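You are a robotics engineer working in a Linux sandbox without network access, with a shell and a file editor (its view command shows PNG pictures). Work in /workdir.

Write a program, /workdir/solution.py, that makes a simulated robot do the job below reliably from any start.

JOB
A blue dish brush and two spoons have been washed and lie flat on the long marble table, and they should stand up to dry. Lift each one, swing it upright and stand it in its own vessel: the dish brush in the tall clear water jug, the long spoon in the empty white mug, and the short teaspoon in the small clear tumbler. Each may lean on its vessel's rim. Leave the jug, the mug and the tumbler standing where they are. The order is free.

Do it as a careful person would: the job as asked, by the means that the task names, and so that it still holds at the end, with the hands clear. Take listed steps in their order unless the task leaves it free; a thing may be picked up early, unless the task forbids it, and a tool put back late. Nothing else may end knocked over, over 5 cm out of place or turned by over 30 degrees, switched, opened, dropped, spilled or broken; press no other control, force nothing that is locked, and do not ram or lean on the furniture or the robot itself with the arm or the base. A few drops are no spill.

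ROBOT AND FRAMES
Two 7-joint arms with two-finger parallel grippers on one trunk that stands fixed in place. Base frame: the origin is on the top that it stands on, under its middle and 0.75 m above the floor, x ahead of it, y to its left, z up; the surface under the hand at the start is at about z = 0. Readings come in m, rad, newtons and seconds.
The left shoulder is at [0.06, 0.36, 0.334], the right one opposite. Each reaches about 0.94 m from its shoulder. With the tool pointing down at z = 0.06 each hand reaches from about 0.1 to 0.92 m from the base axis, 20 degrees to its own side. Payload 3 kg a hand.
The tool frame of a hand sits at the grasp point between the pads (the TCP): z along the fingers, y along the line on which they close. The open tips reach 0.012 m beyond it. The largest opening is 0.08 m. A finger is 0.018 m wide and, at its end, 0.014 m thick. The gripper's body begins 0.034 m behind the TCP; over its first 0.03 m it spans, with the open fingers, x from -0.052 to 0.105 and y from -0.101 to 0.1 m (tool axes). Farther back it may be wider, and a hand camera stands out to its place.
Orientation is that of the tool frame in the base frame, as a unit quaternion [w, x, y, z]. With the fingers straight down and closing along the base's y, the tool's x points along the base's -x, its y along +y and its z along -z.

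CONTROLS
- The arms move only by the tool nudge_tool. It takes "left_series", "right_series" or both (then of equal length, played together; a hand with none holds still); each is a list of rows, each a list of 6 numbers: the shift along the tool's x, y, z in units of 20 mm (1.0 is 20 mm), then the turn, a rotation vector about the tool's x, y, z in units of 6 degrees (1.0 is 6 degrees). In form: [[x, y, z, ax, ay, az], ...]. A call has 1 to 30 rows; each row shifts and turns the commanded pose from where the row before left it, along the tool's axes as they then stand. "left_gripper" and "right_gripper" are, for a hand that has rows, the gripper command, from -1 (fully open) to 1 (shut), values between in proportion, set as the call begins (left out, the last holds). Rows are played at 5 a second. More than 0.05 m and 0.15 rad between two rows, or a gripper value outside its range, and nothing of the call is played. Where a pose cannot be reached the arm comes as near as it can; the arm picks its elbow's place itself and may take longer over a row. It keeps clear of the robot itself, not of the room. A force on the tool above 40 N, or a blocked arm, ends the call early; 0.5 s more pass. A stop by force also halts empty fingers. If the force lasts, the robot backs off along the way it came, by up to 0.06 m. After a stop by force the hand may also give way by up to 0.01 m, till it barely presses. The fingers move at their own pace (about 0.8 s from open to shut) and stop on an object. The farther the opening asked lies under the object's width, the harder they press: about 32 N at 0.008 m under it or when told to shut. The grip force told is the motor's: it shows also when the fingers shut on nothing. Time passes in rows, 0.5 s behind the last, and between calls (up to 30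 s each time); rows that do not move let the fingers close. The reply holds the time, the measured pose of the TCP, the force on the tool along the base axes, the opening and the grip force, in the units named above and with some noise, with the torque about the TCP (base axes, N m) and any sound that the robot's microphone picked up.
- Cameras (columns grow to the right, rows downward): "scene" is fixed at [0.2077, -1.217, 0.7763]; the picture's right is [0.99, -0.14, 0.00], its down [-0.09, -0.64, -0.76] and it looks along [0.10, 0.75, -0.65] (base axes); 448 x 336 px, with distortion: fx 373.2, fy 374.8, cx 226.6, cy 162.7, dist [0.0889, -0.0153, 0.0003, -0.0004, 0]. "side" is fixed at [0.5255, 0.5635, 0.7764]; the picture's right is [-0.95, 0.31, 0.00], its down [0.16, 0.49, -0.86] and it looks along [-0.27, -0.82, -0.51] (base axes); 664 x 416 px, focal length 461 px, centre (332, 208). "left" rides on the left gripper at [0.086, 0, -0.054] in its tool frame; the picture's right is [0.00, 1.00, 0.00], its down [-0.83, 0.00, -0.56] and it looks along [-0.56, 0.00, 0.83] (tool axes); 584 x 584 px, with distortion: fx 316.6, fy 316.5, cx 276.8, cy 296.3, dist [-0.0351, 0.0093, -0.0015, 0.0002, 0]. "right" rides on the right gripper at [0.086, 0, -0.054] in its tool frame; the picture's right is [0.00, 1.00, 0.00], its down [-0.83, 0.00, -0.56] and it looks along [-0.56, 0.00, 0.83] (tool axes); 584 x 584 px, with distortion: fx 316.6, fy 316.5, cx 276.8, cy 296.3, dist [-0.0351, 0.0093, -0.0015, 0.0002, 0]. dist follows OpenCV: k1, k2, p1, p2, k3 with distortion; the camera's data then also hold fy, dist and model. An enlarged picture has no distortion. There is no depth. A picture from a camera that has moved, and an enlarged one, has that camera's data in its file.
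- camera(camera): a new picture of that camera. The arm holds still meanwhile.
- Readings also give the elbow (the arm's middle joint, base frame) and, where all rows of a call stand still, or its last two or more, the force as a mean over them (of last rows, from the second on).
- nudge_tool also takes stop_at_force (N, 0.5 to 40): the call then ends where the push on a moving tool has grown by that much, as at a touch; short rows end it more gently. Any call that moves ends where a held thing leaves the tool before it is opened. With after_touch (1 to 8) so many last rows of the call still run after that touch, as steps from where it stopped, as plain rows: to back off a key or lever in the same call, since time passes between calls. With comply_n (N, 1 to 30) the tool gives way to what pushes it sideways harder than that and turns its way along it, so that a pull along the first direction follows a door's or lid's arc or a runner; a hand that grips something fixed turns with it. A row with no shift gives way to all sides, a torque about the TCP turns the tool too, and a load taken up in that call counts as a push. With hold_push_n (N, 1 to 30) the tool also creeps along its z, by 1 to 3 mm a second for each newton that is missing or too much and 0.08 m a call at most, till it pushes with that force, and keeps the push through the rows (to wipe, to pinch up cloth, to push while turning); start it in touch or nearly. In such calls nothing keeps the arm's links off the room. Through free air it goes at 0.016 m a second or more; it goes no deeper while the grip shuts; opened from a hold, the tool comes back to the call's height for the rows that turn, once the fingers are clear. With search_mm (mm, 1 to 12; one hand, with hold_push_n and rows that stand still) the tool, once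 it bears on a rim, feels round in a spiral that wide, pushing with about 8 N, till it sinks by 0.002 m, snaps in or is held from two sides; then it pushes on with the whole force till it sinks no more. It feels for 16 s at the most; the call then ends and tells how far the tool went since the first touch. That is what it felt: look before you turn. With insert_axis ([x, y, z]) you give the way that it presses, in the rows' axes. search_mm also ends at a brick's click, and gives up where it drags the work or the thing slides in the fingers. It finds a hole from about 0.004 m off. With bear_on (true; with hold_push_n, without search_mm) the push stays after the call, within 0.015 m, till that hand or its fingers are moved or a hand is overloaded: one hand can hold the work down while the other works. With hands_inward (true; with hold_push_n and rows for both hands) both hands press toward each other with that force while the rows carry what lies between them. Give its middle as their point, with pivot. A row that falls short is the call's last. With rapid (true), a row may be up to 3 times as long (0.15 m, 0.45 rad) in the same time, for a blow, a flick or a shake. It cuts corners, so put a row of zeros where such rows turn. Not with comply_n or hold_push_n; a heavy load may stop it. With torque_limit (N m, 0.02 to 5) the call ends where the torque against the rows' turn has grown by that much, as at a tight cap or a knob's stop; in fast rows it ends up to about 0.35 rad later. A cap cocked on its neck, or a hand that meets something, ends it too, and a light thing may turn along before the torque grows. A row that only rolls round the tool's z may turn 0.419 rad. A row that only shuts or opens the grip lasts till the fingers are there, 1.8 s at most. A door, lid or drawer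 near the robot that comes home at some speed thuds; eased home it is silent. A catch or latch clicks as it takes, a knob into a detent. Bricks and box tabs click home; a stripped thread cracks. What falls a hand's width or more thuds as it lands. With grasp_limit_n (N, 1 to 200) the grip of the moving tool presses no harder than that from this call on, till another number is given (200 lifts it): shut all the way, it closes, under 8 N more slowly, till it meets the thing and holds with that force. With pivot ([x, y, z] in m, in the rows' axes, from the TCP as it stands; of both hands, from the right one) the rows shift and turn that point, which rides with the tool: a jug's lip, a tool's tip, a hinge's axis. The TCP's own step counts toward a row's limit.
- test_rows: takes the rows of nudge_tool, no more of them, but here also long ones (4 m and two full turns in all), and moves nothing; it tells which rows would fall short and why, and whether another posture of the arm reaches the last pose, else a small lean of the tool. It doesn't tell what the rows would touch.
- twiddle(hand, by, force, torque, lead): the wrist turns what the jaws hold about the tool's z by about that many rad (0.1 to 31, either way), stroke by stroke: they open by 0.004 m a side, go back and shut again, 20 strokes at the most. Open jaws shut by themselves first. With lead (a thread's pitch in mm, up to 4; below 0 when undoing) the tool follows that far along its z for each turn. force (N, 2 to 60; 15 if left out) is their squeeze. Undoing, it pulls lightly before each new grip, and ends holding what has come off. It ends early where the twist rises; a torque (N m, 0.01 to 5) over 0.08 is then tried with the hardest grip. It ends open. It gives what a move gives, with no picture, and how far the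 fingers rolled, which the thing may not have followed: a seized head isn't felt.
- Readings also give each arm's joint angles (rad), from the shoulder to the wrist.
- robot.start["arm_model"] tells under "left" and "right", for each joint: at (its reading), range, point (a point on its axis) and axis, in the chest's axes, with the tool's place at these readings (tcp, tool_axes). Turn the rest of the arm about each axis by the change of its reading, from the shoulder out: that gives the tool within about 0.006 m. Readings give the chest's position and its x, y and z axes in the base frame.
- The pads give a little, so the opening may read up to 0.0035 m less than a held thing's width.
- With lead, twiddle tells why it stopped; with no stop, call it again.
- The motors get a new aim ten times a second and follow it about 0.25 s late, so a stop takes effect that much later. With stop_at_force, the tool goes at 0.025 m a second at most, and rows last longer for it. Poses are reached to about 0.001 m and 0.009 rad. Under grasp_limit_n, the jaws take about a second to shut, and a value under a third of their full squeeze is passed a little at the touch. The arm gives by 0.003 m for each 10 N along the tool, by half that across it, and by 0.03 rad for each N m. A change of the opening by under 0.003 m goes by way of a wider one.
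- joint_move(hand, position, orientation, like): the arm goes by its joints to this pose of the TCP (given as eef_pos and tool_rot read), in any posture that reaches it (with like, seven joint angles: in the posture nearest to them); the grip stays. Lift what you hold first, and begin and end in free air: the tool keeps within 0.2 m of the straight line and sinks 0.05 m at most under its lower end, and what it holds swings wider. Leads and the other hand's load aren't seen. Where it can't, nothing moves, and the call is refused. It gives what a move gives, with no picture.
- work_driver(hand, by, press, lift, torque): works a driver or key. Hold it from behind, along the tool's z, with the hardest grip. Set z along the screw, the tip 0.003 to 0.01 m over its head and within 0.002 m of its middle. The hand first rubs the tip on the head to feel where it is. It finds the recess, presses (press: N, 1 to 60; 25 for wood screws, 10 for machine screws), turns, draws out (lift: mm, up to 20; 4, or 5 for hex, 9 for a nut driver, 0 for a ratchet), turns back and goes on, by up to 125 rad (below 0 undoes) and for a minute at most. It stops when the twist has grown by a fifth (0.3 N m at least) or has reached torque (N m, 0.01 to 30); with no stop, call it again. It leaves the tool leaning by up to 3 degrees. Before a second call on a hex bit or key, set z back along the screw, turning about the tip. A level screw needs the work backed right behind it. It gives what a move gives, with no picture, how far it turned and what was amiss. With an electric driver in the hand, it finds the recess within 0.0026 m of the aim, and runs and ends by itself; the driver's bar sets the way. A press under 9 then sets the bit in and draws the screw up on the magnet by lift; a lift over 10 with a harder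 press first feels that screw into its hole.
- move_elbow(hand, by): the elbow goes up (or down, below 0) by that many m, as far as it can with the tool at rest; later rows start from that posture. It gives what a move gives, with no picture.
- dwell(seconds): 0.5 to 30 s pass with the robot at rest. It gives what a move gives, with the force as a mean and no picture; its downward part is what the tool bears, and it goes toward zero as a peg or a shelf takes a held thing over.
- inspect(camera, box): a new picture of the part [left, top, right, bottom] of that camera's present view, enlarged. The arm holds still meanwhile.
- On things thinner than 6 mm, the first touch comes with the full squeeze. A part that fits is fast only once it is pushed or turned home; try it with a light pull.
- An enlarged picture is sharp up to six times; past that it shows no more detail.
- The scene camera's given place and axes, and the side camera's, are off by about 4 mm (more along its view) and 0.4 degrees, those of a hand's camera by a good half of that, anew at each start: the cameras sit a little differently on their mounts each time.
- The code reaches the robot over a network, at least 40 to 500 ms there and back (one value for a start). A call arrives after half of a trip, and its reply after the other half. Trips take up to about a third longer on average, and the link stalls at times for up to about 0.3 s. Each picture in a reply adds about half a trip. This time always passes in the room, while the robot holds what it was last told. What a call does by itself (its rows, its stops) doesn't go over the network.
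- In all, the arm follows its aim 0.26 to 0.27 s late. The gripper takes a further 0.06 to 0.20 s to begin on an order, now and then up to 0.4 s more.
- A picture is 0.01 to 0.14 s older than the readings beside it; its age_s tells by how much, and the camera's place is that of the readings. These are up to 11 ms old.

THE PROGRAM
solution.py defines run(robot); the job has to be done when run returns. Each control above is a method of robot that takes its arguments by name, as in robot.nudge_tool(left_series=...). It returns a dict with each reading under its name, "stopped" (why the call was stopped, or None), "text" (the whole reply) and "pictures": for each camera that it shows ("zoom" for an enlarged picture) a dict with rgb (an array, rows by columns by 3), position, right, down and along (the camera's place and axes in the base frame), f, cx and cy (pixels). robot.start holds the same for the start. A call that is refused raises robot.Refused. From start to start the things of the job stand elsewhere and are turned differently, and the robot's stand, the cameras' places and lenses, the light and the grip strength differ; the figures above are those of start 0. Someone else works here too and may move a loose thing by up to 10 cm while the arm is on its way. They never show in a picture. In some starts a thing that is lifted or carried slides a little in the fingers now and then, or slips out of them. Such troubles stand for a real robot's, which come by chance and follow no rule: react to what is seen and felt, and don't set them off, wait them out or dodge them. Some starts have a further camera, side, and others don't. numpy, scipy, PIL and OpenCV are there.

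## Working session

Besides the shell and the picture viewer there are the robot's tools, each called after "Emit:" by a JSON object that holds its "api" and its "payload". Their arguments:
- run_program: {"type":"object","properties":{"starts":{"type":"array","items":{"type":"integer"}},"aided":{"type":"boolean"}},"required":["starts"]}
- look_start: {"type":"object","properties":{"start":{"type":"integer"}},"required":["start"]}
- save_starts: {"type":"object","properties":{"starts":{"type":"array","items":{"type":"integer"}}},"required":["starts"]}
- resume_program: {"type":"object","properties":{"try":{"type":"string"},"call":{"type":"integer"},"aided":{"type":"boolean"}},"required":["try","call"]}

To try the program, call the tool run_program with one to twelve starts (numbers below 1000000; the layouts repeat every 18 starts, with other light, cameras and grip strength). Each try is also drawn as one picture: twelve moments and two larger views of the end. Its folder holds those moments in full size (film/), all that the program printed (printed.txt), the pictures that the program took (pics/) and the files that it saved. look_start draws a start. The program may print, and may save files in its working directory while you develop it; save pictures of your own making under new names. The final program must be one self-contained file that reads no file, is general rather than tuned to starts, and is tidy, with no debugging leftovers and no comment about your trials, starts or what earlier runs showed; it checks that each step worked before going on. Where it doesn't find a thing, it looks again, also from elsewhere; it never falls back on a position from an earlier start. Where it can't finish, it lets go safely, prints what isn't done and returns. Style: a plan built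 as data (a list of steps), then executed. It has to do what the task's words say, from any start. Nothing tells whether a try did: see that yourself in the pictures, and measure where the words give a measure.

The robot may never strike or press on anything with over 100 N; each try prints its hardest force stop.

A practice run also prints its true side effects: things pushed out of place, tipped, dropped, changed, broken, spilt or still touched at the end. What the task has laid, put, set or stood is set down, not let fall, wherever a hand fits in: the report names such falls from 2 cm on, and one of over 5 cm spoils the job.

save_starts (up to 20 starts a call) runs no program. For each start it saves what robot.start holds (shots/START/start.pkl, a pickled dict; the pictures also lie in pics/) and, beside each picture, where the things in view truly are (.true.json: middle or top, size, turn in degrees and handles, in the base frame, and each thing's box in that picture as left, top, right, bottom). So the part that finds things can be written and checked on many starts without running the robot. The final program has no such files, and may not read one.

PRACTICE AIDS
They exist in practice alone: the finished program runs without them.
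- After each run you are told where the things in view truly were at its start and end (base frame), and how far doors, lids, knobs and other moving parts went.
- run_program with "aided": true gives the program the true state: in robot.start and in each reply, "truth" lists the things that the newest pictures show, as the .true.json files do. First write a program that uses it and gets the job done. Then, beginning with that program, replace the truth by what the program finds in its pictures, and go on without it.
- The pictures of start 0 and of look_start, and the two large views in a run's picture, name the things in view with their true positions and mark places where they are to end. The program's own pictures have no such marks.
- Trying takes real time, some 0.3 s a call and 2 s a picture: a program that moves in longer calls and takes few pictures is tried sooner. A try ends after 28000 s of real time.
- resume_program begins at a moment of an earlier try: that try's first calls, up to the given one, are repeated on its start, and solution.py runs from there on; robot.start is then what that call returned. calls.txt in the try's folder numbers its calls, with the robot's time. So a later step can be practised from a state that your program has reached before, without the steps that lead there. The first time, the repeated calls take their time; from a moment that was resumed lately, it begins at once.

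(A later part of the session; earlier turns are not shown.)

```bash
cd /workdir && cat src/things.py src/plan.py src/room.py
```

```text
# ---------------------------------------------------------------- the things of the job
# A utensil's frame: x toward its bowl or head, z up as it lies, the origin on the table under its middle.
# spine: place along x, half width, height of the middle, half thickness, height where it is widest.
# grips: distances from the handle's end, best first.
Utensil = namedtuple('Utensil', 'spine grips opening')
SPOON_SPINE = np.array([
    (-94.5, 3.5, 3, 2, 3), (-90, 5.6, 3, 2, 3), (-70, 5.5, 3, 2, 3), (-50, 5.2, 5, 2, 5), (-30, 4.6, 9, 2, 9), (0, 3.3, 15, 2, 15),
    (25, 2.8, 17, 2, 17), (32, 4, 15, 2, 15), (37, 10.5, 12, 4, 14), (46, 17.2, 9, 6, 14), (62, 20.4, 7, 7, 13), (78, 16.7, 9, 6, 14),
    (89, 10.8, 12, 3, 14), (94.5, 5.4, 14, 2, 14)]) / 1000
BRUSH_SPINE = np.array([
    (-126, 3, 7, 3, 7), (-123, 8.3, 7, 5, 7), (-115, 12, 7, 7, 7), (-80, 12.5, 9, 8, 9), (-45, 12.2, 14, 8, 14), (-22, 10.8, 19, 8, 19),
    (0, 9, 24, 7, 24), (25, 7.8, 29, 6, 29), (50, 8, 33, 6, 33), (76, 10.3, 33, 6, 33), (83, 15, 20, 19, 29), (99, 21.5, 20, 19, 29),
    (114, 17, 20, 19, 29), (122, 7, 16, 13, 29)]) / 1000
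UTENSILS = {'dish brush': Utensil(BRUSH_SPINE, (0.029, 0.021), 0.046),
            'spoon': Utensil(SPOON_SPINE, (0.06, 0.046, 0.032), 0.036),
            'teaspoon': Utensil(SPOON_SPINE * 0.74, (0.037, 0.028, 0.018), 0.032)}
# Heights of the rim and the floor, radii of the opening and the body, the handle's reach from the axis.
Vessel = namedtuple('Vessel', 'top floor inner outer handle')
VESSELS = {'water jug': Vessel(0.21, 0.008, 0.047, 0.061, 0.115), 'mug': Vessel(0.095, 0.01, 0.036, 0.04, 0.078),
           'tumbler': Vessel(0.092, 0.014, 0.036, 0.04, 0.0)}
HOMES = {'teaspoon': 'tumbler', 'spoon': 'mug', 'dish brush': 'water jug'}
RAKE = 'dish brush'
Spot = namedtuple('Spot', 'centre yaw')


def length_of(name):
    return np.ptp(UTENSILS[name].spine[:, 0])


def section(name, back):
    """A utensil's middle line, half width and half thickness at this distance from its handle's end."""
    spine = UTENSILS[name].spine
    along = spine[0, 0] + np.asarray(back)
    wide, high, thick = (np.interp(along, spine[:, 0], spine[:, k]) for k in (1, 2, 3))
    return np.stack([along, 0 * along, high], -1), wide, thick


def sections(name, count):
    return section(name, np.linspace(0, length_of(name), count))


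def solids_of(name, spot):
    if name in VESSELS:
        vessel = VESSELS[name]
        wall = block(spot.centre, vessel.top, vessel.outer, hole=vessel.inner)
        if spot.yaw is None or not vessel.handle:
            return [wall, block(spot.centre, 0.9 * vessel.top, max(vessel.handle, vessel.outer))]
        reach = (vessel.handle - 0.012) / 2
        return [wall, block(spot.centre, 0.85 * vessel.top, vessel.outer),
                block(spot.centre + reach * heading(spot.yaw), 0.9 * vessel.top, 0.012, (reach, 0), spot.yaw)]
    spine = UTENSILS[name].spine
    return [block(spot.centre, (spine[:, 2] + spine[:, 3]).max(), spine[:, 1].max(), (0.8 * spine[-1, 0], 0), spot.yaw)]


def stood_solid(name, vessel, centre):
    """What a utensil can take up in its vessel, whichever way it leans."""
    slant = np.hypot(vessel.top - vessel.floor, 1.5 * vessel.inner)
    return block(centre, vessel.floor + length_of(name), vessel.inner * (1.5 * length_of(name) / slant - 0.5))


# ---------------------------------------------------------------- grasps and placings
# A pose is a rotation matrix and a position; a hold is the tool's pose in a utensil's frame.
# back: from the handle's end; tilt: of the fingers toward the bowl; side: 1 with the camera toward the bowl;
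# skew: the turn that the closing fingers take out.
Grasp = namedtuple('Grasp', 'cost back tilt side skew')
# How a utensil sits between the pads: the pivot, in the tool's frame, lies this far back from the handle's end;
# pitch is its angle to the fingers, roll its turn about itself, skew its angle to the pads.
Seat = namedtuple('Seat', 'back pitch roll skew pivot')
Way = namedtuple('Way', 'cost first last poses index')
HOVER, OVER_RIM, SKIM = 0.05, 0.03, 0.005
WIDE_OPEN = 0.08


def compose(first, second):
    return first[0] @ second[0], first[1] + first[0] @ second[1]


def inverse(pose):
    return pose[0].T, -pose[0].T @ pose[1]


def shifted(pose, by):
    return pose[0], pose[1] + by


def apart(first, second):
    return np.linalg.norm(first[1] - second[1]) + 0.04 * np.linalg.norm(first[0] - second[0])


def lying(spot):
    return turned(UP, spot.yaw), spot.centre


def grasp_hold(name, grasp):
    """The pads well down round the handle, as far as the table lets them."""
    sin, cos = np.sin(grasp.tilt), np.cos(grasp.tilt)
    rot = np.array([[grasp.side * cos, 0, sin], [0, -grasp.side, 0], [grasp.side * sin, 0, -cos]])
    point = section(name, grasp.back)[0]
    above = max(0.0006 + 0.012 * cos + 0.009 * abs(sin) - point[2], -0.006)
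    return compose((turned(UP, grasp.skew), point), (rot, above * UP))


def settled(grasp):
    return grasp._replace(skew=0.0)


def seat_of(name, grasp):
    rot, pos = inverse(grasp_hold(name, settled(grasp)))
    return Seat(grasp.back, grasp.side * (np.pi / 2 - grasp.tilt), np.pi * (grasp.side < 0), 0.0, pos + rot @ section(name, grasp.back)[0])


def seated(name, seat):
    """A utensil's pose in the tool's frame."""
    rot = turned([0, 1, 0], seat.pitch) @ [[0, 0, 1], [0, -1, 0], [1, 0, 0]] @ turned(UP, seat.skew) @ turned([1, 0, 0], seat.roll)
    return rot, seat.pivot - dot(rot, section(name, seat.back)[0][..., None, :])


def seat_hold(name, seat):
    return inverse(seated(name, seat))


def balanced(name, back):
    return 0.35 < back / length_of(name) < 0.65


def load_of(name, seat):
    """Balls in the tool's frame that fill a held utensil, also if it should sag."""
    points, wide, thick = sections(name, 10)
    holds = [seat_hold(name, seat._replace(pitch=share * seat.pitch)) for share in ([1] if balanced(name, seat.back) else [1, 0.5, 0])]
    return np.vstack([np.c_[(points - pos) @ rot, np.max([wide, thick], 0, initial=0.008)] for rot, pos in holds])


def lift_height(name):
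    return 0.7 * length_of(name) + 0.02


def lifting_grasps(name):
    """Slanting fingers near the handle's end, which leave the hand outside the vessel."""
    return sorted(Grasp(0.6 * rank + abs(45 - tilt) / 6 + abs(skew) / 10, back, np.radians(tilt), 1, np.radians(skew))
                  for rank, back in enumerate(UTENSILS[name].grips) for tilt in (45, 50, 39) for skew in (0, -12, 12))


def over_utensil(name, grasp):
    """Whether the gripper's body stays clear of the utensil that it grips."""
    (rot, pos), body, (points, wide, thick) = grasp_hold(name, grasp), BALLS[BALLS[:, 0] == 7], sections(name, 16)
    return (cross_distance(body[:, 1:4] @ rot.T + pos, points) - body[:, 4:] - np.maximum(wide, thick)).min() > 0.005


@cache
def shifting_grasps(name):
    """Grasps anywhere on a utensil's handle, the plain ones cheapest."""
    grasps = [Grasp(abs(tilt) / 40 + abs(skew) / 12 + 4 * abs(share - 0.43), share * length_of(name), side * np.radians(tilt), side, np.radians(skew))
              for share, tilt, side, skew in product((0.06, 0.13, 0.2, 0.3, 0.4, 0.48, 0.56), (0, 10, 20, 33, 45, 50, -10, -20), (1, -1), (0, -12, 12, -24, 24))]
    return [grasp for grasp in grasps if over_utensil(name, grasp)]


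def pressings(space, name, spot, rng):
    """Tool poses that set one tip of the open fingers on a lying utensil, with room round the hand."""
    rot = Rotation.random(150000, rng).as_matrix()
    rot = rot[rot[:, 2, 2] < -0.45]
    corners = np.array([(x, side * y, 0.012) for x in (-0.009, 0.009) for side in (-1, 1) for y in (0.04, 0.054)]) @ np.swapaxes(rot, 1, 2)
    lowest = corners[np.arange(len(rot)), corners[..., 2].argmin(1)]
    points, wide, thick = section(name, rng.choice([0.06, 0.1, 0.16, 0.25, 0.78, 0.84], len(rot)) * length_of(name))
    hollow = (wide > 2 * thick) & (points[:, 0] > 0)
    pos = spot.centre + (points + np.outer(thick * ~hollow, UP)) @ lying(spot)[0].T - lowest
    gap = np.minimum(space.hand_gap(rot, pos, CLOSE), 0.015)
    best = np.argsort(-gap + rng.uniform(0, 0.002, len(gap)))[:100]
    return [(rot[i], pos[i]) for i in best if gap[i] > 0.003]


def drag_path(pose, move):
    """In from above the far end, down on the utensil, along the table and up again."""
    return [shifted(pose, by) for by in (move + HOVER * UP, 0.3 * move + 0.02 * UP, 0.006 * UP, 0, move / 2, move, move + HOVER * UP)]


def rake_path(hold, spot, move, turn, slope, roll):
    """Lowers the head of the held brush behind the middle of a utensil that lies at this spot, and draws it along."""
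    rot = turned(UP, np.arctan2(-move[1], -move[0]) + turn) @ turned([0, 1, 0], slope) @ turned([1, 0, 0], roll)
    head, wide, thick = section(RAKE, 0.9 * length_of(RAKE))
    place = spot.centre + 0.005 * heading(spot.yaw) - 0.042 * unit(move) + (wide * np.linalg.norm(rot[2, :2]) + thick * abs(rot[2, 2])) * UP
    pose, far = compose((rot, place - rot @ head), hold), move + 0.02 * unit(move)
    return [shifted(pose, by) for by in (far / 2 + HOVER * UP, HOVER * UP, 0, far / 2, far, 0.9 * far + HOVER * UP)]


def stack(paths):
    return (np.array([[pose[k] for pose in path] for path in paths]) for k in (0, 1))


def room_along(space, paths, margin):
    """For each path of tool poses, the least gap round the hand."""
    rot, pos = stack(paths)
    return space.hand_gap(rot.reshape(-1, 3, 3), pos.reshape(-1, 3), margin).reshape(len(paths), -1).min(1)


def clear_ways(space, options, margin, start=None, most=20):
    """The cheapest ways for the arm to take the tool along one of these paths, each given with its cost; best first."""
    if not options:
        return []
    paths, costs = [option[0] for option in options], np.array([option[1] for option in options])
    (rot, pos), room = stack(paths), room_along(space, paths, margin)
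    costs = costs + 100 * np.maximum(0.012 - room, 0)
    index = np.array([i for i in np.argsort(costs) if room[i] > 0][:300], int)
    if start is None:
        track, index = postures(space.arm, rot[index, 0], pos[index, 0], ROLLS).reshape(-1, 1, 7), np.repeat(index, 4 * len(ROLLS))
    else:
        track = np.tile(start, (len(index), 1, 1))
    for k in range(1, pos.shape[1] + 1):
        keep = slack(track[:, -1]) > (0.16 if k == 1 and start is None else 0.1)
        track, index = track[keep], index[keep]
        if k < pos.shape[1]:
            track = np.concatenate([track, follow(space.arm, track[:, -1], rot[index, k], pos[index, k])[:, None]], 1)
    strides = np.linalg.norm(np.diff(pos, axis=1), axis=-1) + 0.1 * np.linalg.norm(np.diff(rot, axis=1), axis=(-1, -2)) + 0.01
    strain = (np.abs(np.diff(track, axis=1)).max(-1) / strides[index]).max(1, initial=0)
    cost = costs[index] + 0.15 * strain + 3 * np.maximum(0.45 - slack(track).min(1), 0)
    cost += 0.4 * np.linalg.norm(track[:, 0] - (space.q if start is None else start), axis=1)
    for q in space.shunned:
        cost += 3 * np.exp(-np.linalg.norm(track[:, 0] - q, axis=1) / 0.25) + 2 * np.exp(-np.linalg.norm(track[:, 0] - q, axis=1) / 1.5)
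    order, ways = np.array([i for i in np.argsort(cost) if strain[i] < 14], int), {}
    for _ in range(40):
        part, order = order[:80], order[80:]
        gap = np.full(len(part), np.inf)
        for k in range(pos.shape[1])[::-1]:
            gap[gap > 0] = np.minimum(gap[gap > 0], space.gap(track[part[gap > 0], k], margin))
        cost[part] += 50 * np.maximum(np.minimum(room[index[part]], 0.02) - gap, 0)
        for i in sorted(part[gap > 0], key=lambda i: cost[i]):
            ways.setdefault(index[i], Way(cost[i], track[i, 0], track[i, -1], paths[index[i]], index[i]))
        order = order[~np.isin(index[order], list(ways))]
        if len(ways) >= most or not len(order):
            break
    return sorted(ways.values(), key=lambda way: way.cost)


def descents(space, name, spot, grasps, height):
    """Paths from this height to the grasps for which the hand has room, straight down if they can be, each with its cost and grasp."""
    poses = [compose(lying(spot), grasp_hold(name, grasp)) for grasp in grasps]
    roomy = sorted(np.flatnonzero(room_along(space, [[pose] for pose in poses], CLOSE) > 0), key=lambda i: grasps[i].cost)
    found = []
    for i in roomy[:200]:
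        point, _, thick = section(name, grasps[i].back)
        drop, facing = (max(point[2] + thick, 0.018) + 0.002) * UP, np.arctan2(poses[i][0][1, 1], poses[i][0][0, 1])
        hovers = [HOVER * (UP + slant) for slant in (0 * UP, *heading(facing + np.arange(8) * np.pi / 4))]
        paths = [[shifted(poses[i], by) for by in (hover + (height - HOVER) * UP, hover + (height - HOVER) / 2 * UP, hover,
                                                   (hover + drop) / 2, drop, 0)] for hover in hovers]
        room = np.minimum(room_along(space, paths, CLOSE), 0.012)
        best = np.argmax(room + 0.002 * (np.arange(len(room)) == 0) * (room > 0))
        found.append((paths[best], grasps[i].cost + 0.5 * (best > 0), grasps[i]))
    return found


def plumb_path(name, grasp, spot, height):
    """Straight down from this height to a grasp on a utensil that lies at this spot."""
    pose = compose(lying(spot), grasp_hold(name, settled(grasp)))
    return [shifted(pose, share * height * UP) for share in (1, 0.6, 0.3, 0)]


def skim_path(start, hold, spot):
    """From a grasp, low over the table to where the utensil lies at this spot, and up from there."""
    end = compose(lying(spot), hold)
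    line = [shifted(compose(pose, hold), SKIM * UP) for pose in blend(compose(start, inverse(hold)), lying(spot), 8)]
    return [start, *line, end, shifted(end, 0.6 * HOVER * UP), shifted(end, 1.2 * HOVER * UP)]


def leanings(name, vessel, toward):
    """A utensil's poses on the middle of the vessel's floor, from upright to leaning that way close to the rim."""
    points, wide, thick = sections(name, 60)
    rot, tip = turned([0, 1, 0], np.pi / 2), vessel.floor * UP
    poses = [(rot, tip - rot @ [points[-1, 0], 0, (points[:, 2] + thick).max() / 2])]
    skin = np.concatenate([points + np.c_[0 * wide, a * wide, b * thick] for a, b in ((1, 0), (-1, 0), (0, 1), (0, -1))])
    for angle in np.radians(np.arange(1, 22)):
        swing = turned(heading(toward + np.pi / 2), angle)
        pose = compose((swing, tip - swing @ tip), poses[0])
        places = skin @ pose[0].T + pose[1]
        if np.linalg.norm(places[places[:, 2] < vessel.top, :2], axis=1).max() > vessel.inner - 0.006:
            break
        poses.append(pose)
    return poses


def stances(name, vessel, centre, bounds):
    """Ways of standing a utensil so that its handle keeps off the walls: its poses going in and when left, with their costs."""
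    for toward, cost in ((0, 0), (180, 0), (60, 1), (-60, 1), (120, 1), (-120, 1)):
        poses = leanings(name, vessel, np.radians(toward))
        for yaw in np.radians(np.arange(0, 360, 12)):
            upright, slanting, leaning = (compose((turned(UP, yaw), 0 * UP), poses[k]) for k in (0, len(poses) // 2, -1))
            end = centre + leaning[1] + leaning[0] @ section(name, 0)[0]
            if np.minimum(end - bounds[0], bounds[1] - end)[:2].min() > 0.05:
                yield from (((upright, leaning), cost), ((upright, slanting), cost + 0.7), ((slanting, slanting), cost + 1.4))


def placing_path(hold, vessel, stance, centre):
    """From where the camera sees the rim to over it, down to the floor, over to the rim, and back off the handle."""
    going, leaning = (shifted(compose(pose, hold), centre) for pose in stance)
    rise, back = (vessel.top - vessel.floor + OVER_RIM) * UP, 0.06 * -leaning[0][:, 2] + 0.02 * UP
    nod = max(np.arctan2(-going[0][2, 0], -going[0][2, 2]) - np.radians(12), 0)
    peek = going[0] @ turned([0, 1, 0], nod), going[1] + rise
    return [peek, *(shifted(going, share * rise) for share in (1, 0.4, 0)), *(shifted(leaning, share * back) for share in (0, 0.5, 1))]


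# ---------------------------------------------------------------- the table
class Table:
    """The table stands in a corner: one wall along its far side, the other beyond its left end."""
    HALF = np.array([0.38, 0.7])

    def __init__(self, centre):
        self.centre = np.array([centre[0], centre[1], 0.0])
        self.facing = 1.0 if centre[0] > 0 else -1.0
        corners = self.place(np.array([[-1.2, -1.2], self.HALF + [0.028, 0.15]]))
        self.bounds = corners.min(0), corners.max(0) + 0.95 * UP

    def place(self, local):
        """From the table's own axes, x toward the wall and y toward the corner, to the base frame."""
        return self.centre + self.facing * np.pad(np.asarray(local, float), [(0, 0)] * (np.ndim(local) - 1) + [(0, 1)])

    def local(self, points):
        return self.facing * (np.asarray(points) - self.centre)[..., :2]

    def inset(self, points):
        return (self.HALF - np.abs(self.local(points))).min(-1)

    def cells(self, size):
        x, y = (np.arange(size / 2 - half, half, size) for half in self.HALF)
        return self.place(np.stack(np.meshgrid(x, y), -1).reshape(-1, 2))
```

```bash
cd /workdir && cat src/sight.py src/shapes.py src/eyes.py src/eyes_truth.py src/dev.py src/main.py
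```

```text
# ---------------------------------------------------------------- pictures of the table
def pedestal(y):
    """Clouds of points whose outlines cover an arm's fixed foot."""
    plate = np.array([(x, side * half, z) for x, half in ((-0.154, 0.06), (-0.09, 0.095), (0.045, 0.095), (0.072, 0.05))
                      for side in (-1, 1) for z in (0, 0.02)])
    hump = np.array([(-0.15, side * 0.05, z) for side in (-1, 1) for z in (0.0, 0.07)])
    column = ring(0.062, 12)
    return [cloud + [0.06, y, 0] for cloud in (plate, np.vstack([hump, column, column + 0.14 * UP]), np.vstack([column, column + 0.26 * UP]))]


FIXTURES = pedestal(-0.36) + pedestal(0.36) + [np.vstack([ring(0.046, 14), ring(0.046, 14) + 0.04 * UP]),
                                               np.vstack([ring(0.022, 8), ring(0.022, 8) + 0.09 * UP]),
                                               np.array([(x, y, z) for x in (-0.128, 0.08) for y in (-0.034, 0.034) for z in (0.07, 0.105)])]
BASES = np.array([(x, y, z, r) for y in (-0.36, 0.36) for x, z, r in ((0.06, 0.05, 0.07), (0.06, 0.14, 0.062), (-0.02, 0.05, 0.07))]
                 + [(*p, r) for a, b, r in MAST for p in np.linspace(a, b, int(np.linalg.norm(np.subtract(a, b)) / r / 1.2) + 1)])


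def edge_layers(colours, blur):
    """Lightness, blueness, and the way that edges run (as cosine and sine of twice their normal's angle, fading where they are faint)."""
    x, y = (cv2.Sobel(colours, -1, k, 1 - k, scale=blur / 8) for k in (1, 0))
    cos, sin, strength = (cv2.GaussianBlur(part.mean(-1), (0, 0), blur) for part in (x * x - y * y, 2 * x * y, x * x + y * y))
    return np.dstack([colours.mean(-1), colours[..., 2] - colours[..., 0], cos / (strength + 0.02 ** 2), sin / (strength + 0.02 ** 2)])


def lookup(layer, pixels):
    """The values of a picture's layer at these places; zero outside."""
    flat = np.pad(pixels.reshape(-1, 2).astype(np.float32), ((0, -(pixels.size // 2) % 1024), (0, 0))).reshape(-1, 1024, 2)
    values = cv2.remap(layer, flat, None, cv2.INTER_LINEAR)
    return values.reshape(-1, *layer.shape[2:])[:pixels.size // 2].reshape(pixels.shape[:-1] + layer.shape[2:])


class Sight(View):
    """A picture, in shades that do not depend on the light, with the parts that the robot hides."""

    def __init__(self, picture, camera, state):
        super().__init__(picture)
        self.frame = np.zeros(self.rgb.shape[:2], np.float32)
        self.frame[4:int(len(self.rgb) * (0.905 if camera in OTHER else 0.99)), 4:-4] = 1
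        self.shown = self.frame * (1 - self.robot_outline(camera, state))
        self.colours = np.log(cv2.GaussianBlur(self.rgb.astype(np.float32), (0, 0), 0.7) + 6)
        self.layers = {blur: edge_layers(cv2.GaussianBlur(self.colours, (0, 0), 0.85 * blur - 0.5), blur) for blur in (1, 2)}
        light, tint = self.colours.mean(-1), cv2.GaussianBlur(self.colours[..., :2] - self.colours[..., 1:], (0, 0), 1.0)
        usable = tint[(light > np.median(light)) & (self.rgb.max(-1) < 250)]
        self.tint = tint - np.median(usable[usable.sum(1) < np.percentile(usable.sum(1), 45)], 0)

    def robot_outline(self, camera, state):
        mask = np.zeros(self.rgb.shape[:2], np.uint8)
        clouds = list(FIXTURES)
        balls = [np.c_[np.linspace(*MAST[0][:2], 60), np.full(60, 0.021)]]
        for arm in OTHER:
            q, width = state[arm + '_joint angles'], state[arm + '_grip_width']
            parts = BALLS[BALLS[:, 0] < 6] if arm == camera else np.vstack([BALLS, finger_balls(width)])
            balls.append(np.c_[ball_places(arm, q, parts)[0], parts[:, 4] + 0.006])
            if arm == camera:
                rot, pos = self.axes @ CAMERA_AXES.T, self.eye - self.axes @ CAMERA_AXES.T @ CAMERA_PLACE
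                for levels in (((0.013, 0, 0.016), (-0.013, 0, 0.018)), ((-0.012, 0.006, 0.018), (-0.036, 0.012, 0.032))):
                    clouds += [pos + np.array([(x, side * (width / 2 + y), z) for z, *ys in levels for y in ys for x in (-0.011, 0.011)]) @ rot.T
                               for side in (-1, 1)]
        balls, (rows, columns) = np.vstack(balls), mask.shape
        rays = unit(self.rays(grid_of((1.5, 1.5), (columns, rows), 4)[..., :2]))
        far = np.linalg.norm(balls[:, :3] - self.eye, axis=1)
        off = np.arccos(np.clip(rays @ unit(balls[:, :3] - self.eye).T, -1, 1)) - np.arcsin(np.minimum(balls[:, 3] / far, 1))
        mask[cv2.resize(off.min(1).reshape(len(range(2, rows + 1, 4)), -1), (columns, rows)) < 0] = 1
        for cloud in clouds:
            ahead = cloud[(cloud - self.eye) @ self.axes[:, 2] > 0.01]
            if len(ahead) > 2:
                cv2.fillConvexPoly(mask, cv2.convexHull(self.project(ahead).round().astype(np.int32)), 1)
        return mask

    def sample(self, layer, points):
        return lookup(layer, self.project(points))

    def across(self, starts, ends):
        """Where pieces of edge appear, and their normals: outward, if the inside is on their left."""
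        first, second = self.project(starts), self.project(ends)
        return (first + second) / 2, unit(second - first)[..., ::-1] * [-1, 1]

    def cues(self, starts, ends):
        """For pieces of edge: where they appear, and how the picture there agrees with each cue of an edge."""
        middle, normal = self.across(starts, ends)
        blur = 1 if np.median(np.linalg.norm(starts[::8] - self.eye, axis=-1)) > 0.2 else 2
        inner, on, outer = (lookup(self.layers[blur], middle + side * 2 * blur * normal) for side in (-1, 0, 1))
        aligned = on[..., 2] * (2 * normal[..., 0] ** 2 - 1) + on[..., 3] * 2 * normal.prod(-1)
        step, line = outer[..., 0] - inner[..., 0], np.minimum(inner[..., 0], outer[..., 0]) - on[..., 0]
        return middle, np.stack([aligned, *np.tanh([step / 0.1, step / 0.4, line / 0.15, (inner[..., 1] - outer[..., 1]) / 0.25])], -1)

    def nearest_edges(self, middle, normal):
        """The sharpest change of colour close to each of these places, to a fraction of a pixel."""
        steps = np.arange(-4, 4.1, 0.25)
        profiles = lookup(np.exp(self.colours), middle[:, None] + steps[:, None] * normal[:, None])
        change = np.linalg.norm(profiles[:, 4:] - profiles[:, :-4], axis=-1) * np.exp(-(steps[2:-2] / 4) ** 2)
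        peak = np.maximum(change - 0.7 * change.max(1, keepdims=True), 0) + 1e-6
        return middle + (peak @ steps[2:-2] / peak.sum(1))[:, None] * normal


def grid_of(low, high, step, height=0.0):
    x, y = np.meshgrid(np.arange(low[0], high[0], step), np.arange(low[1], high[1], step))
    return np.stack([x, y, np.full_like(x, height)], -1)


def find_table(sights):
    """Lays the table's outline where the pictures show most marble inside it and least round it."""
    step = 0.01
    cells = grid_of((-0.9, -1.5), (0.9, 1.5), step)
    votes, weights = 0, 0.3
    for sight in sights:
        marble = np.clip((0.28 - np.linalg.norm(sight.tint, axis=-1)) / 0.08, -1, 1)
        weight = sight.sample(sight.shown, cells) * (sight.eye[2] / np.linalg.norm(cells - sight.eye, axis=-1)) ** 2
        votes, weights = votes + weight * sight.sample(marble, cells), weights + weight
    evidence = (votes / weights).astype(np.float32)
    size = np.round(2 * Table.HALF / step).astype(int)
    inside, around = (cv2.boxFilter(evidence, -1, tuple(size + rim), normalize=False, borderType=cv2.BORDER_CONSTANT) for rim in (1, 17))
    score = 2 * inside - around
    score[(np.abs(cells[..., :2]) > Table.HALF - [0.05, 0.4]).any(-1)] = -np.inf
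    return Table(cells.reshape(-1, 3)[score.argmax()])


def find_boxes(sights, table):
    """Solids for the boxes: where every picture shows the orange of their lids at a lid's height."""
    step, top = 0.005, 0.09
    cells = grid_of(table.centre[:2] - Table.HALF, table.centre[:2] + Table.HALF, step, top)
    votes, weights = 0, 0.2
    for sight in sights:
        orange = ((sight.tint[..., 0] > 0.12) & (sight.tint[..., 1] > 0.3)).astype(np.float32)
        weight = sight.sample(sight.shown, cells) * ((sight.eye[2] - top) / np.linalg.norm(cells - sight.eye, axis=-1)) ** 3
        votes, weights = votes + weight * sight.sample(orange, cells), weights + weight
    lids = cv2.morphologyEx((votes > 0.62 * weights).astype(np.uint8), cv2.MORPH_OPEN, np.ones((4, 4)))
    solids = []
    for outline in cv2.findContours(lids, cv2.RETR_EXTERNAL, cv2.CHAIN_APPROX_SIMPLE)[0]:
        centre, size, angle = cv2.minAreaRect(outline)
        if min(size) * step > 0.05:
            solids.append(block(cells[0, 0, :2] + step * np.array(centre), top + 0.004, 0, step * (np.array(size) + 1) / 2, np.radians(angle)))
    return solids




# ---------------------------------------------------------------- how the things look
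# Kinds of edge, as mixtures of the cues: runs this way, faintly darker inside, much darker inside, dark line, bluer inside.
STEEL, BLUE, GLASS, SHADED, GLAZE = np.array([(0.55, 0, 0.45, 0, 0), (0.45, 0, 0.1, 0, 0.45), (0.45, 0, 0, 0.55, 0), (0.55, 0.45, 0, 0, 0), (0.8, -0.2, 0, 0, 0)])
# Rings that show on a vessel: radius, height, kind, and how far a spout stands out opposite the handle.
RINGS = {'water jug': ((0.049, 0.209, GLASS, 0.013), (0.0475, 0.0, SHADED, 0)), 'tumbler': ((0.039, 0.091, GLASS, 0), (0.0262, 0.003, GLASS, 0)),
         'mug': ((0.0345, 0.093, SHADED, 0), (0.04, 0.093, GLAZE, 0))}
# How well a thing agrees with its edges in a clear picture.
CLEAR = {'water jug': 0.6, 'tumbler': 0.72, 'mug': 0.75, 'dish brush': 0.8, 'spoon': 0.62, 'teaspoon': 0.62}


def edges_of(name, eyes):
    """The starts, ends and kinds of the pieces of a thing's edges, as seen from each of these points of its own frame."""
    if name in VESSELS:
        angle = np.linspace(0, 2 * np.pi, 33)
        spout = np.exp(-((angle[:, None] - np.pi) / 0.34) ** 2)
        rings = np.array([(radius + out * spout) * heading(angle) + height * UP for radius, height, _, out in RINGS[name]])
        return rings[:, :-1].reshape(1, -1, 3), rings[:, 1:].reshape(1, -1, 3), np.repeat([ring[2] for ring in RINGS[name]], 32, 0)
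    spine = UTENSILS[name].spine
    x, wide, middle, thick, waist = np.insert(spine, range(1, len(spine)), (spine[1:] + spine[:-1]) / 2, 0).T
    line = np.c_[x, 0 * x, waist]
    right = unit(np.cross(np.gradient(line, axis=0), eyes[:, None] - line))
    sides = []
    for out in (right, -right):
        radii = np.stack(np.broadcast_arrays(0, wide, np.abs(middle + np.sign(out[..., 2]) * thick - waist)), -1)
        sides.append(line + radii * unit(radii * out))
    corners = np.concatenate([sides[0], sides[1][:, ::-1]], 1)
    return corners, np.roll(corners, -1, 1), np.tile(BLUE if name == 'dish brush' else STEEL, (corners.shape[1], 1))


def edges_at(sight, name, rot, pos):
    """The edges of a thing in each of these poses, in the base frame."""
    starts, ends, kinds = edges_of(name, ((sight.eye - pos)[:, None] @ rot)[:, 0])
    return *(points @ np.swapaxes(rot, 1, 2) + pos[:, None] for points in (starts, ends)), kinds


def agreement(sight, name, rot, pos, mask=None, above=-1):
    """For each of these poses of a thing: how much the picture speaks for it, and the share of its edges that are in view."""
    starts, ends, kinds = edges_at(sight, name, rot, pos)
    middle, cues = sight.cues(starts, ends)
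    scores, shown = dot(cues, kinds), lookup(sight.shown if mask is None else mask, middle) * (starts[..., 2] > above)
    if name in UTENSILS:
        opposite = np.roll(np.arange(len(kinds))[::-1], -1)
        scores, shown = scores - 0.8 * np.maximum(scores - scores[:, opposite], 0), shown * shown[:, opposite]
    return (scores * shown).mean(1), shown.mean(1)


def climb(merit, start, spread, rng, rounds, count):
    """The values round these with the highest merit, and that merit."""
    cloud = start + spread * np.vstack([0 * start, rng.normal(size=(3 * count, len(start)))])
    for shrink in 0.3 * 0.75 ** np.arange(rounds):
        merits = merit(cloud)
        order = np.argsort(-merits)[:count // 6]
        elite = cloud[order]
        parents = np.tile(elite, (5, 1))
        steps = rng.uniform(-0.5, 0.5, (len(parents), 1)) * (rng.permutation(parents) - parents) + shrink * spread * rng.normal(size=parents.shape)
        cloud = np.vstack([elite, parents + steps])
    return elite[0], merits[order[0]]


# ---------------------------------------------------------------- finding the things
# quality: how well the edges that are in view agree; view: how much was in view, one for a whole and near sight.
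Match = namedtuple('Match', 'quality view spot')
CELL = 0.003


def flat_edges(name, sights, cells):
    """The pictures laid on one level: the way that edges run there, the way in which it gets lighter or less blue, and what is in view."""
    total, weights = np.zeros((*cells.shape[:2], 5), np.float32), np.full((*cells.shape[:2], 1), 0.02, np.float32)
    for sight in sights:
        far = np.linalg.norm(cells - sight.eye, axis=-1)
        weight = sight.sample(sight.shown, cells) * (0.3 * (sight.eye[2] - cells[..., 2]) / np.maximum(far, 0.3) / far) ** 2
        if weight.any():
            blur = 0.35 * CELL * sight.focal[0] / np.average(far, weights=weight)
            layers = edge_layers(sight.sample(cv2.GaussianBlur(sight.colours, (0, 0), blur), cells), 1)
            shade = -layers[..., 1] if name == 'dish brush' else layers[..., 0]
            slope = np.dstack([cv2.Sobel(shade, -1, k, 1 - k, scale=1 / 8) for k in (1, 0)])
            slope /= np.sqrt(dot(slope, slope) + (0.1 if name in UTENSILS else 0.03) ** 2)[..., None]
            total += weight[..., None] * np.dstack([layers[..., 2:], slope, np.ones_like(shade)])
            weights += weight[..., None]
    return total / weights


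def likely_spots(name, sights, low, high, free, count):
    """The spots within these bounds where the pictures, laid flat, are most like a thing's outline from above."""
    starts, ends, kinds = (part.reshape(-1, part.shape[-1]) for part in edges_of(name, 10 * UP[None]))
    reach, levels = int(np.linalg.norm(starts[:, :2], axis=1).max() / CELL) + 2, np.round(starts[:, 2] / 0.08)
    cells = grid_of(low - reach * CELL, high + reach * CELL, CELL)
    yaws = np.radians(np.arange(0, 360, {'mug': 360, 'tumbler': 360, 'water jug': 20}.get(name, 6)))
    sums = np.zeros((len(yaws), 2, *np.subtract(cells.shape[:2], 2 * reach)), np.float32)
    for which in levels == np.unique(levels)[:, None]:
        layers = flat_edges(name, sights, cells + starts[which, 2].mean() * UP) * free(cells)[..., None]
        for k, rot in enumerate(turned(UP, yaws)):
            (x, y, _), (column, row, _) = unit((ends - starts) @ rot.T).T, np.round((starts + ends) / 2 @ rot.T / CELL + reach).astype(int).T
            mixes = np.c_[y * y - x * x, -2 * x * y, y, -x] * np.repeat(np.c_[kinds[:, 0], kinds[:, [1, 2, 4]].sum(1)], 2, 1)
            outline = np.zeros((2 * reach + 1, 2 * reach + 1, 5), np.float32)
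            np.add.at(outline, (row[which], column[which]), np.c_[mixes, np.ones(len(x))][which])
            sums[k] += [cv2.matchTemplate(layers[..., part], outline[..., part], cv2.TM_CCORR) for part in (slice(4), 4)]
    scores, cells = sums[:, 0] / (sums[:, 1] + 0.2 * len(starts)), cells[reach:-reach, reach:-reach]
    best, yaws, spots = scores.max(0), yaws[scores.argmax(0)], []
    while len(spots) < count and best.max() > 0.05:
        at = np.unravel_index(best.argmax(), best.shape)
        spots.append(Spot(cells[at], yaws[at]))
        best[(np.linalg.norm(cells - cells[at], axis=-1) < 0.02) & (np.cos(yaws - yaws[at]) > 0.9)] = 0
    return spots


def match(name, sights, spot, rng, rounds):
    """Fits a thing to each picture near this spot, as each camera is a little off, and takes the mean."""
    def rate(sight, values):
        return agreement(sight, name, turned(UP, values[:, 2]), values * [1, 1, 0])

    def merit(values):
        score, share = rate(sight, values)
        return score - 0.25 * share - 0.004 * (((values - start) / spread) ** 2).sum(1)

    start, spread = np.r_[spot.centre[:2], spot.yaw], np.array([0.003, 0.003, {'water jug': 0.15}.get(name, 0.035)])
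    fits = [(0, 0.1, start)]
    for sight in sights:
        if rate(sight, start[None])[1][0] > 0.05:
            values = climb(merit, start, spread, rng, rounds, 12 + 12 * rounds)[0]
            near = 0.35 / max(np.linalg.norm(sight.eye - spot.centre), 0.25)
            fits.append((*(near * part[0] for part in rate(sight, values[None])), values))
    scores, views, values = zip(*fits)
    x, y, yaw = np.average(values, 0, np.maximum(scores, 1e-3) ** 2)
    return Match(sum(scores) / sum(views), sum(views), Spot(np.array([x, y, 0]), yaw))


def seat_seen(name, sight, pose, width, old, rng):
    """How a utensil sits in the hand that has this pose and opening, and how well the picture agrees with that."""
    def seat_at(values):
        back, pitch, roll, skew, x, y = values.T
        return Seat(back, pitch, roll, skew, old.pivot + np.stack([x * np.cos(pitch), y, -x * np.sin(pitch)], -1))

    def poses_at(values):
        rot, pos = seated(name, seat_at(values))
        return pose[0] @ rot, pose[1] + pos @ pose[0].T

    def merit(values):
        score, share = agreement(sight, name, *poses_at(values), sight.frame)
        return score - 0.65 * CLEAR[name] * share - 0.004 * (((values - start) / spread) ** 2).sum(1)

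    def outline(values):
        return sight.across(*(part[0] for part in edges_at(sight, name, *poses_at(values[None]))[:2]))

    def misses(values):
        return np.r_[dot(outline(values)[0] - edges, normal) * lookup(sight.frame, edges), (values - start) / spread]

    spread, fits = np.array([0.006, 0.5, 0.04 if name == 'dish brush' else 0.2, 0.025, 0.002, 0.002]), []
    points, wide, thick = section(name, old.back + np.array([-0.008, 0.008]))
    for turn in (0, 1, -1):
        roll = (round(old.roll / (np.pi / 2)) + turn) * np.pi / 2
        start = np.array([old.back, old.pitch - 0.15, roll, np.sin(roll) * np.diff(points[:, 2])[0] / 0.016, 0, 0])
        misfit = abs(np.log(2 * np.hypot(wide * np.cos(roll), thick * np.sin(roll)).mean() / (width + 0.001)))
        if misfit < 0.6:
            values, best = climb(merit, start, spread, rng, 12, 480)
            fits.append((best - 0.1 * misfit - 0.02 * bool(turn), values, start))
    if not fits:
        return old, 0
    _, values, start = max(fits, key=lambda fit: fit[0])
    for _ in range(3):
        middle, normal = outline(values)
        edges = sight.nearest_edges(middle, normal)
        values = least_squares(misses, values, x_scale=spread, loss='soft_l1', f_scale=0.7).x
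    score, share = agreement(sight, name, *poses_at(values[None]), sight.frame)
    return seat_at(values * [1, 1, 1, 1, 0, 0]), score[0] / (share[0] + 0.05)
class Eyes:
    def __init__(s, robot): s.robot = robot; s.all = []
    def sight(s, picture, camera, state):
        import inspect
        s.all.append(dict(n=LOG['n'], camera=camera, why=[f.function for f in inspect.stack()[1:5]], task=LOG.get('task'), picture={k: v for k, v in picture.items() if k != 'rgb'}, state={k: v for k, v in state.items() if k not in ('pictures', 'truth', 'text', 'arm_model')}, truth=dict(LOG['truth'])))
        cv2.imwrite('s%03d.png' % (len(s.all) - 1), np.asarray(picture['rgb'])[..., ::-1]); pickle.dump(s.all, open('sights.pkl', 'wb')); return Sight(picture, camera, state)
    def boxes(s, sights, table):
        note('boxes', [np.r_[table.local(b[:3]), b[4:]] for b in find_boxes(sights, table)].__len__())
        return [block(table.place([0.12, -0.02]), 0.095, 0, (0.116, 0.066), np.radians(-93)), block(table.place([0.295, 0.05]), 0.095, 0, (0.116, 0.066), np.radians(-88))]
    def find(s, name, sights=None, table=None):
        t = LOG['truth'][name]; a = np.radians(t['yaw'])
        return Spot(np.array(t['centre']) * [1, 1, 0] - heading(a) * {'water jug': 0.025, 'mug': 0.017}.get(name, 0), a)
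    def refind(s, name, sight, old): return s.find(name)
    def seat(s, name, sight, pose, old):
        t = LOG['truth'][name]; R, p = pose; c = R.T @ (t['centre'] - p); h = R.T @ (t['handles'][0] - p)
        cz, hu, hz = {'spoon': (0.009, -0.026, 0.008), 'teaspoon': (0.007, -0.019, 0.007), 'dish brush': (0.02, -0.065, 0.013)}[name]
        def miss(x):
            H = inverse(seat_hold(name, Seat(x[0], x[1], 0, old.pivot + [x[2], 0, 0])))
            return np.r_[H[1] + H[0] @ [0, 0, cz] - c, H[1] + H[0] @ [hu, 0, hz] - h, 0.3 * x[2]]
        from scipy.optimize import least_squares
        x = least_squares(miss, [old.back, old.pitch, 0]).x
        note('seat', name, 'back %.3f pitch %.1f x %.4f' % (x[0], np.degrees(x[1]), x[2]), 'y %.4f' % c[1], 'tilt', t['tilt'])
        return Seat(x[0], x[1], 0.0, old.pivot + [x[2], 0, 0])
import time, json, pickle
np.set_printoptions(precision=3, suppress=True, linewidth=200)
LOG = {'t0': time.time(), 'n': 0, 'truth': {}}
def note(*a):
    a = [tuple(round(float(v), 3) for v in x) if type(x).__name__ == 'Grasp' else round(float(x), 4) if isinstance(x, float) else x for x in a]
    print('[%d %ds]' % (LOG['n'], time.time() - LOG['t0']), *a, flush=True, file=None if LOG.get('loud') else open('notes.txt', 'a'))
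def remember(reply):
    seen = set()
    for t in reply.get('truth', []):
        k = t['name'] if t['name'] in UTENSILS or t['name'] in VESSELS else (t['name'], round(t['centre'][0], 1))
        LOG['truth'][k] = t
class spy:
    def __init__(s, robot):
        s.r, s.start, s.Refused, s.f = robot, robot.start, robot.Refused, open('log.jsonl', 'w'); remember(s.start)
    def __getattr__(s, k):
        def call(**kw):
            try: r = getattr(s.r, k)(**kw)
            except s.Refused as e:
                note('REFUSED', k, e); s.f.write(json.dumps({'n': LOG['n'], 'call': k, 'kw': kw, 'refused': str(e)}) + '\n'); raise
            LOG['n'] += 1; remember(r)
            s.f.write(json.dumps({'n': LOG['n'], 'call': k, 'kw': kw, 'reply': {a: b for a, b in r.items() if a not in ('pictures',) and (a != 'text' or k == 'test_rows')}}, default=str) + '\n'); s.f.flush()
            if k == 'test_rows' and 'fall short' in r['text']: note('TEST', r['text'][:200])
            if r.get('stopped') and 'as much as was asked' not in r['stopped']: note('STOP', k, r['stopped'][:200])
            return r
        return call
PLAN = [('teaspoon', 'tumbler', (Job.make_room, Job.lift, Job.bring, Job.lower, Job.release)),
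        ('spoon', 'mug', (Job.make_room, Job.lift, Job.bring, Job.lower, Job.release)),
        ('dish brush', 'water jug', (Job.make_room, Job.lift, Job.bring, Job.lower, Job.release))]


def attempt(step, *arguments):
    """Tells what went wrong in a step, if anything did."""
    try:
        step(*arguments)
    except Setback as setback:
        note('SETBACK', setback)
        return setback
    return None


def run(robot):
    job = Job(spy(robot))
    job.survey()
    tries, waiting = dict.fromkeys(HOMES, 10), set()
    while pending := [task for task in PLAN if task[0] not in job.scene.stood and tries[task[0]]]:
        if all(task[0] in waiting for task in pending):
            waiting.clear()
        name, vessel, steps = next(task for task in pending if task[0] not in waiting)
        LOG['task'] = name
        if time.time() - LOG['t0'] > 1100: break
        tries[name] -= 1
        setback = next(filter(None, (note('--', step.__name__, name) or attempt(step, job, name, vessel) for step in steps[2 * bool(job.held):])), None)
        if not setback:
            waiting.clear()
            continue
        any(not attempt(job.recover, name if tries[name] % 2 else None) for _ in range(3))
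        if not job.held and (isinstance(setback, NoRoom) or tries[name] % 4 == 0):
            waiting.add(name)
    for name in HOMES:
        if name not in job.scene.stood:
            print('NOT DONE', name)
```

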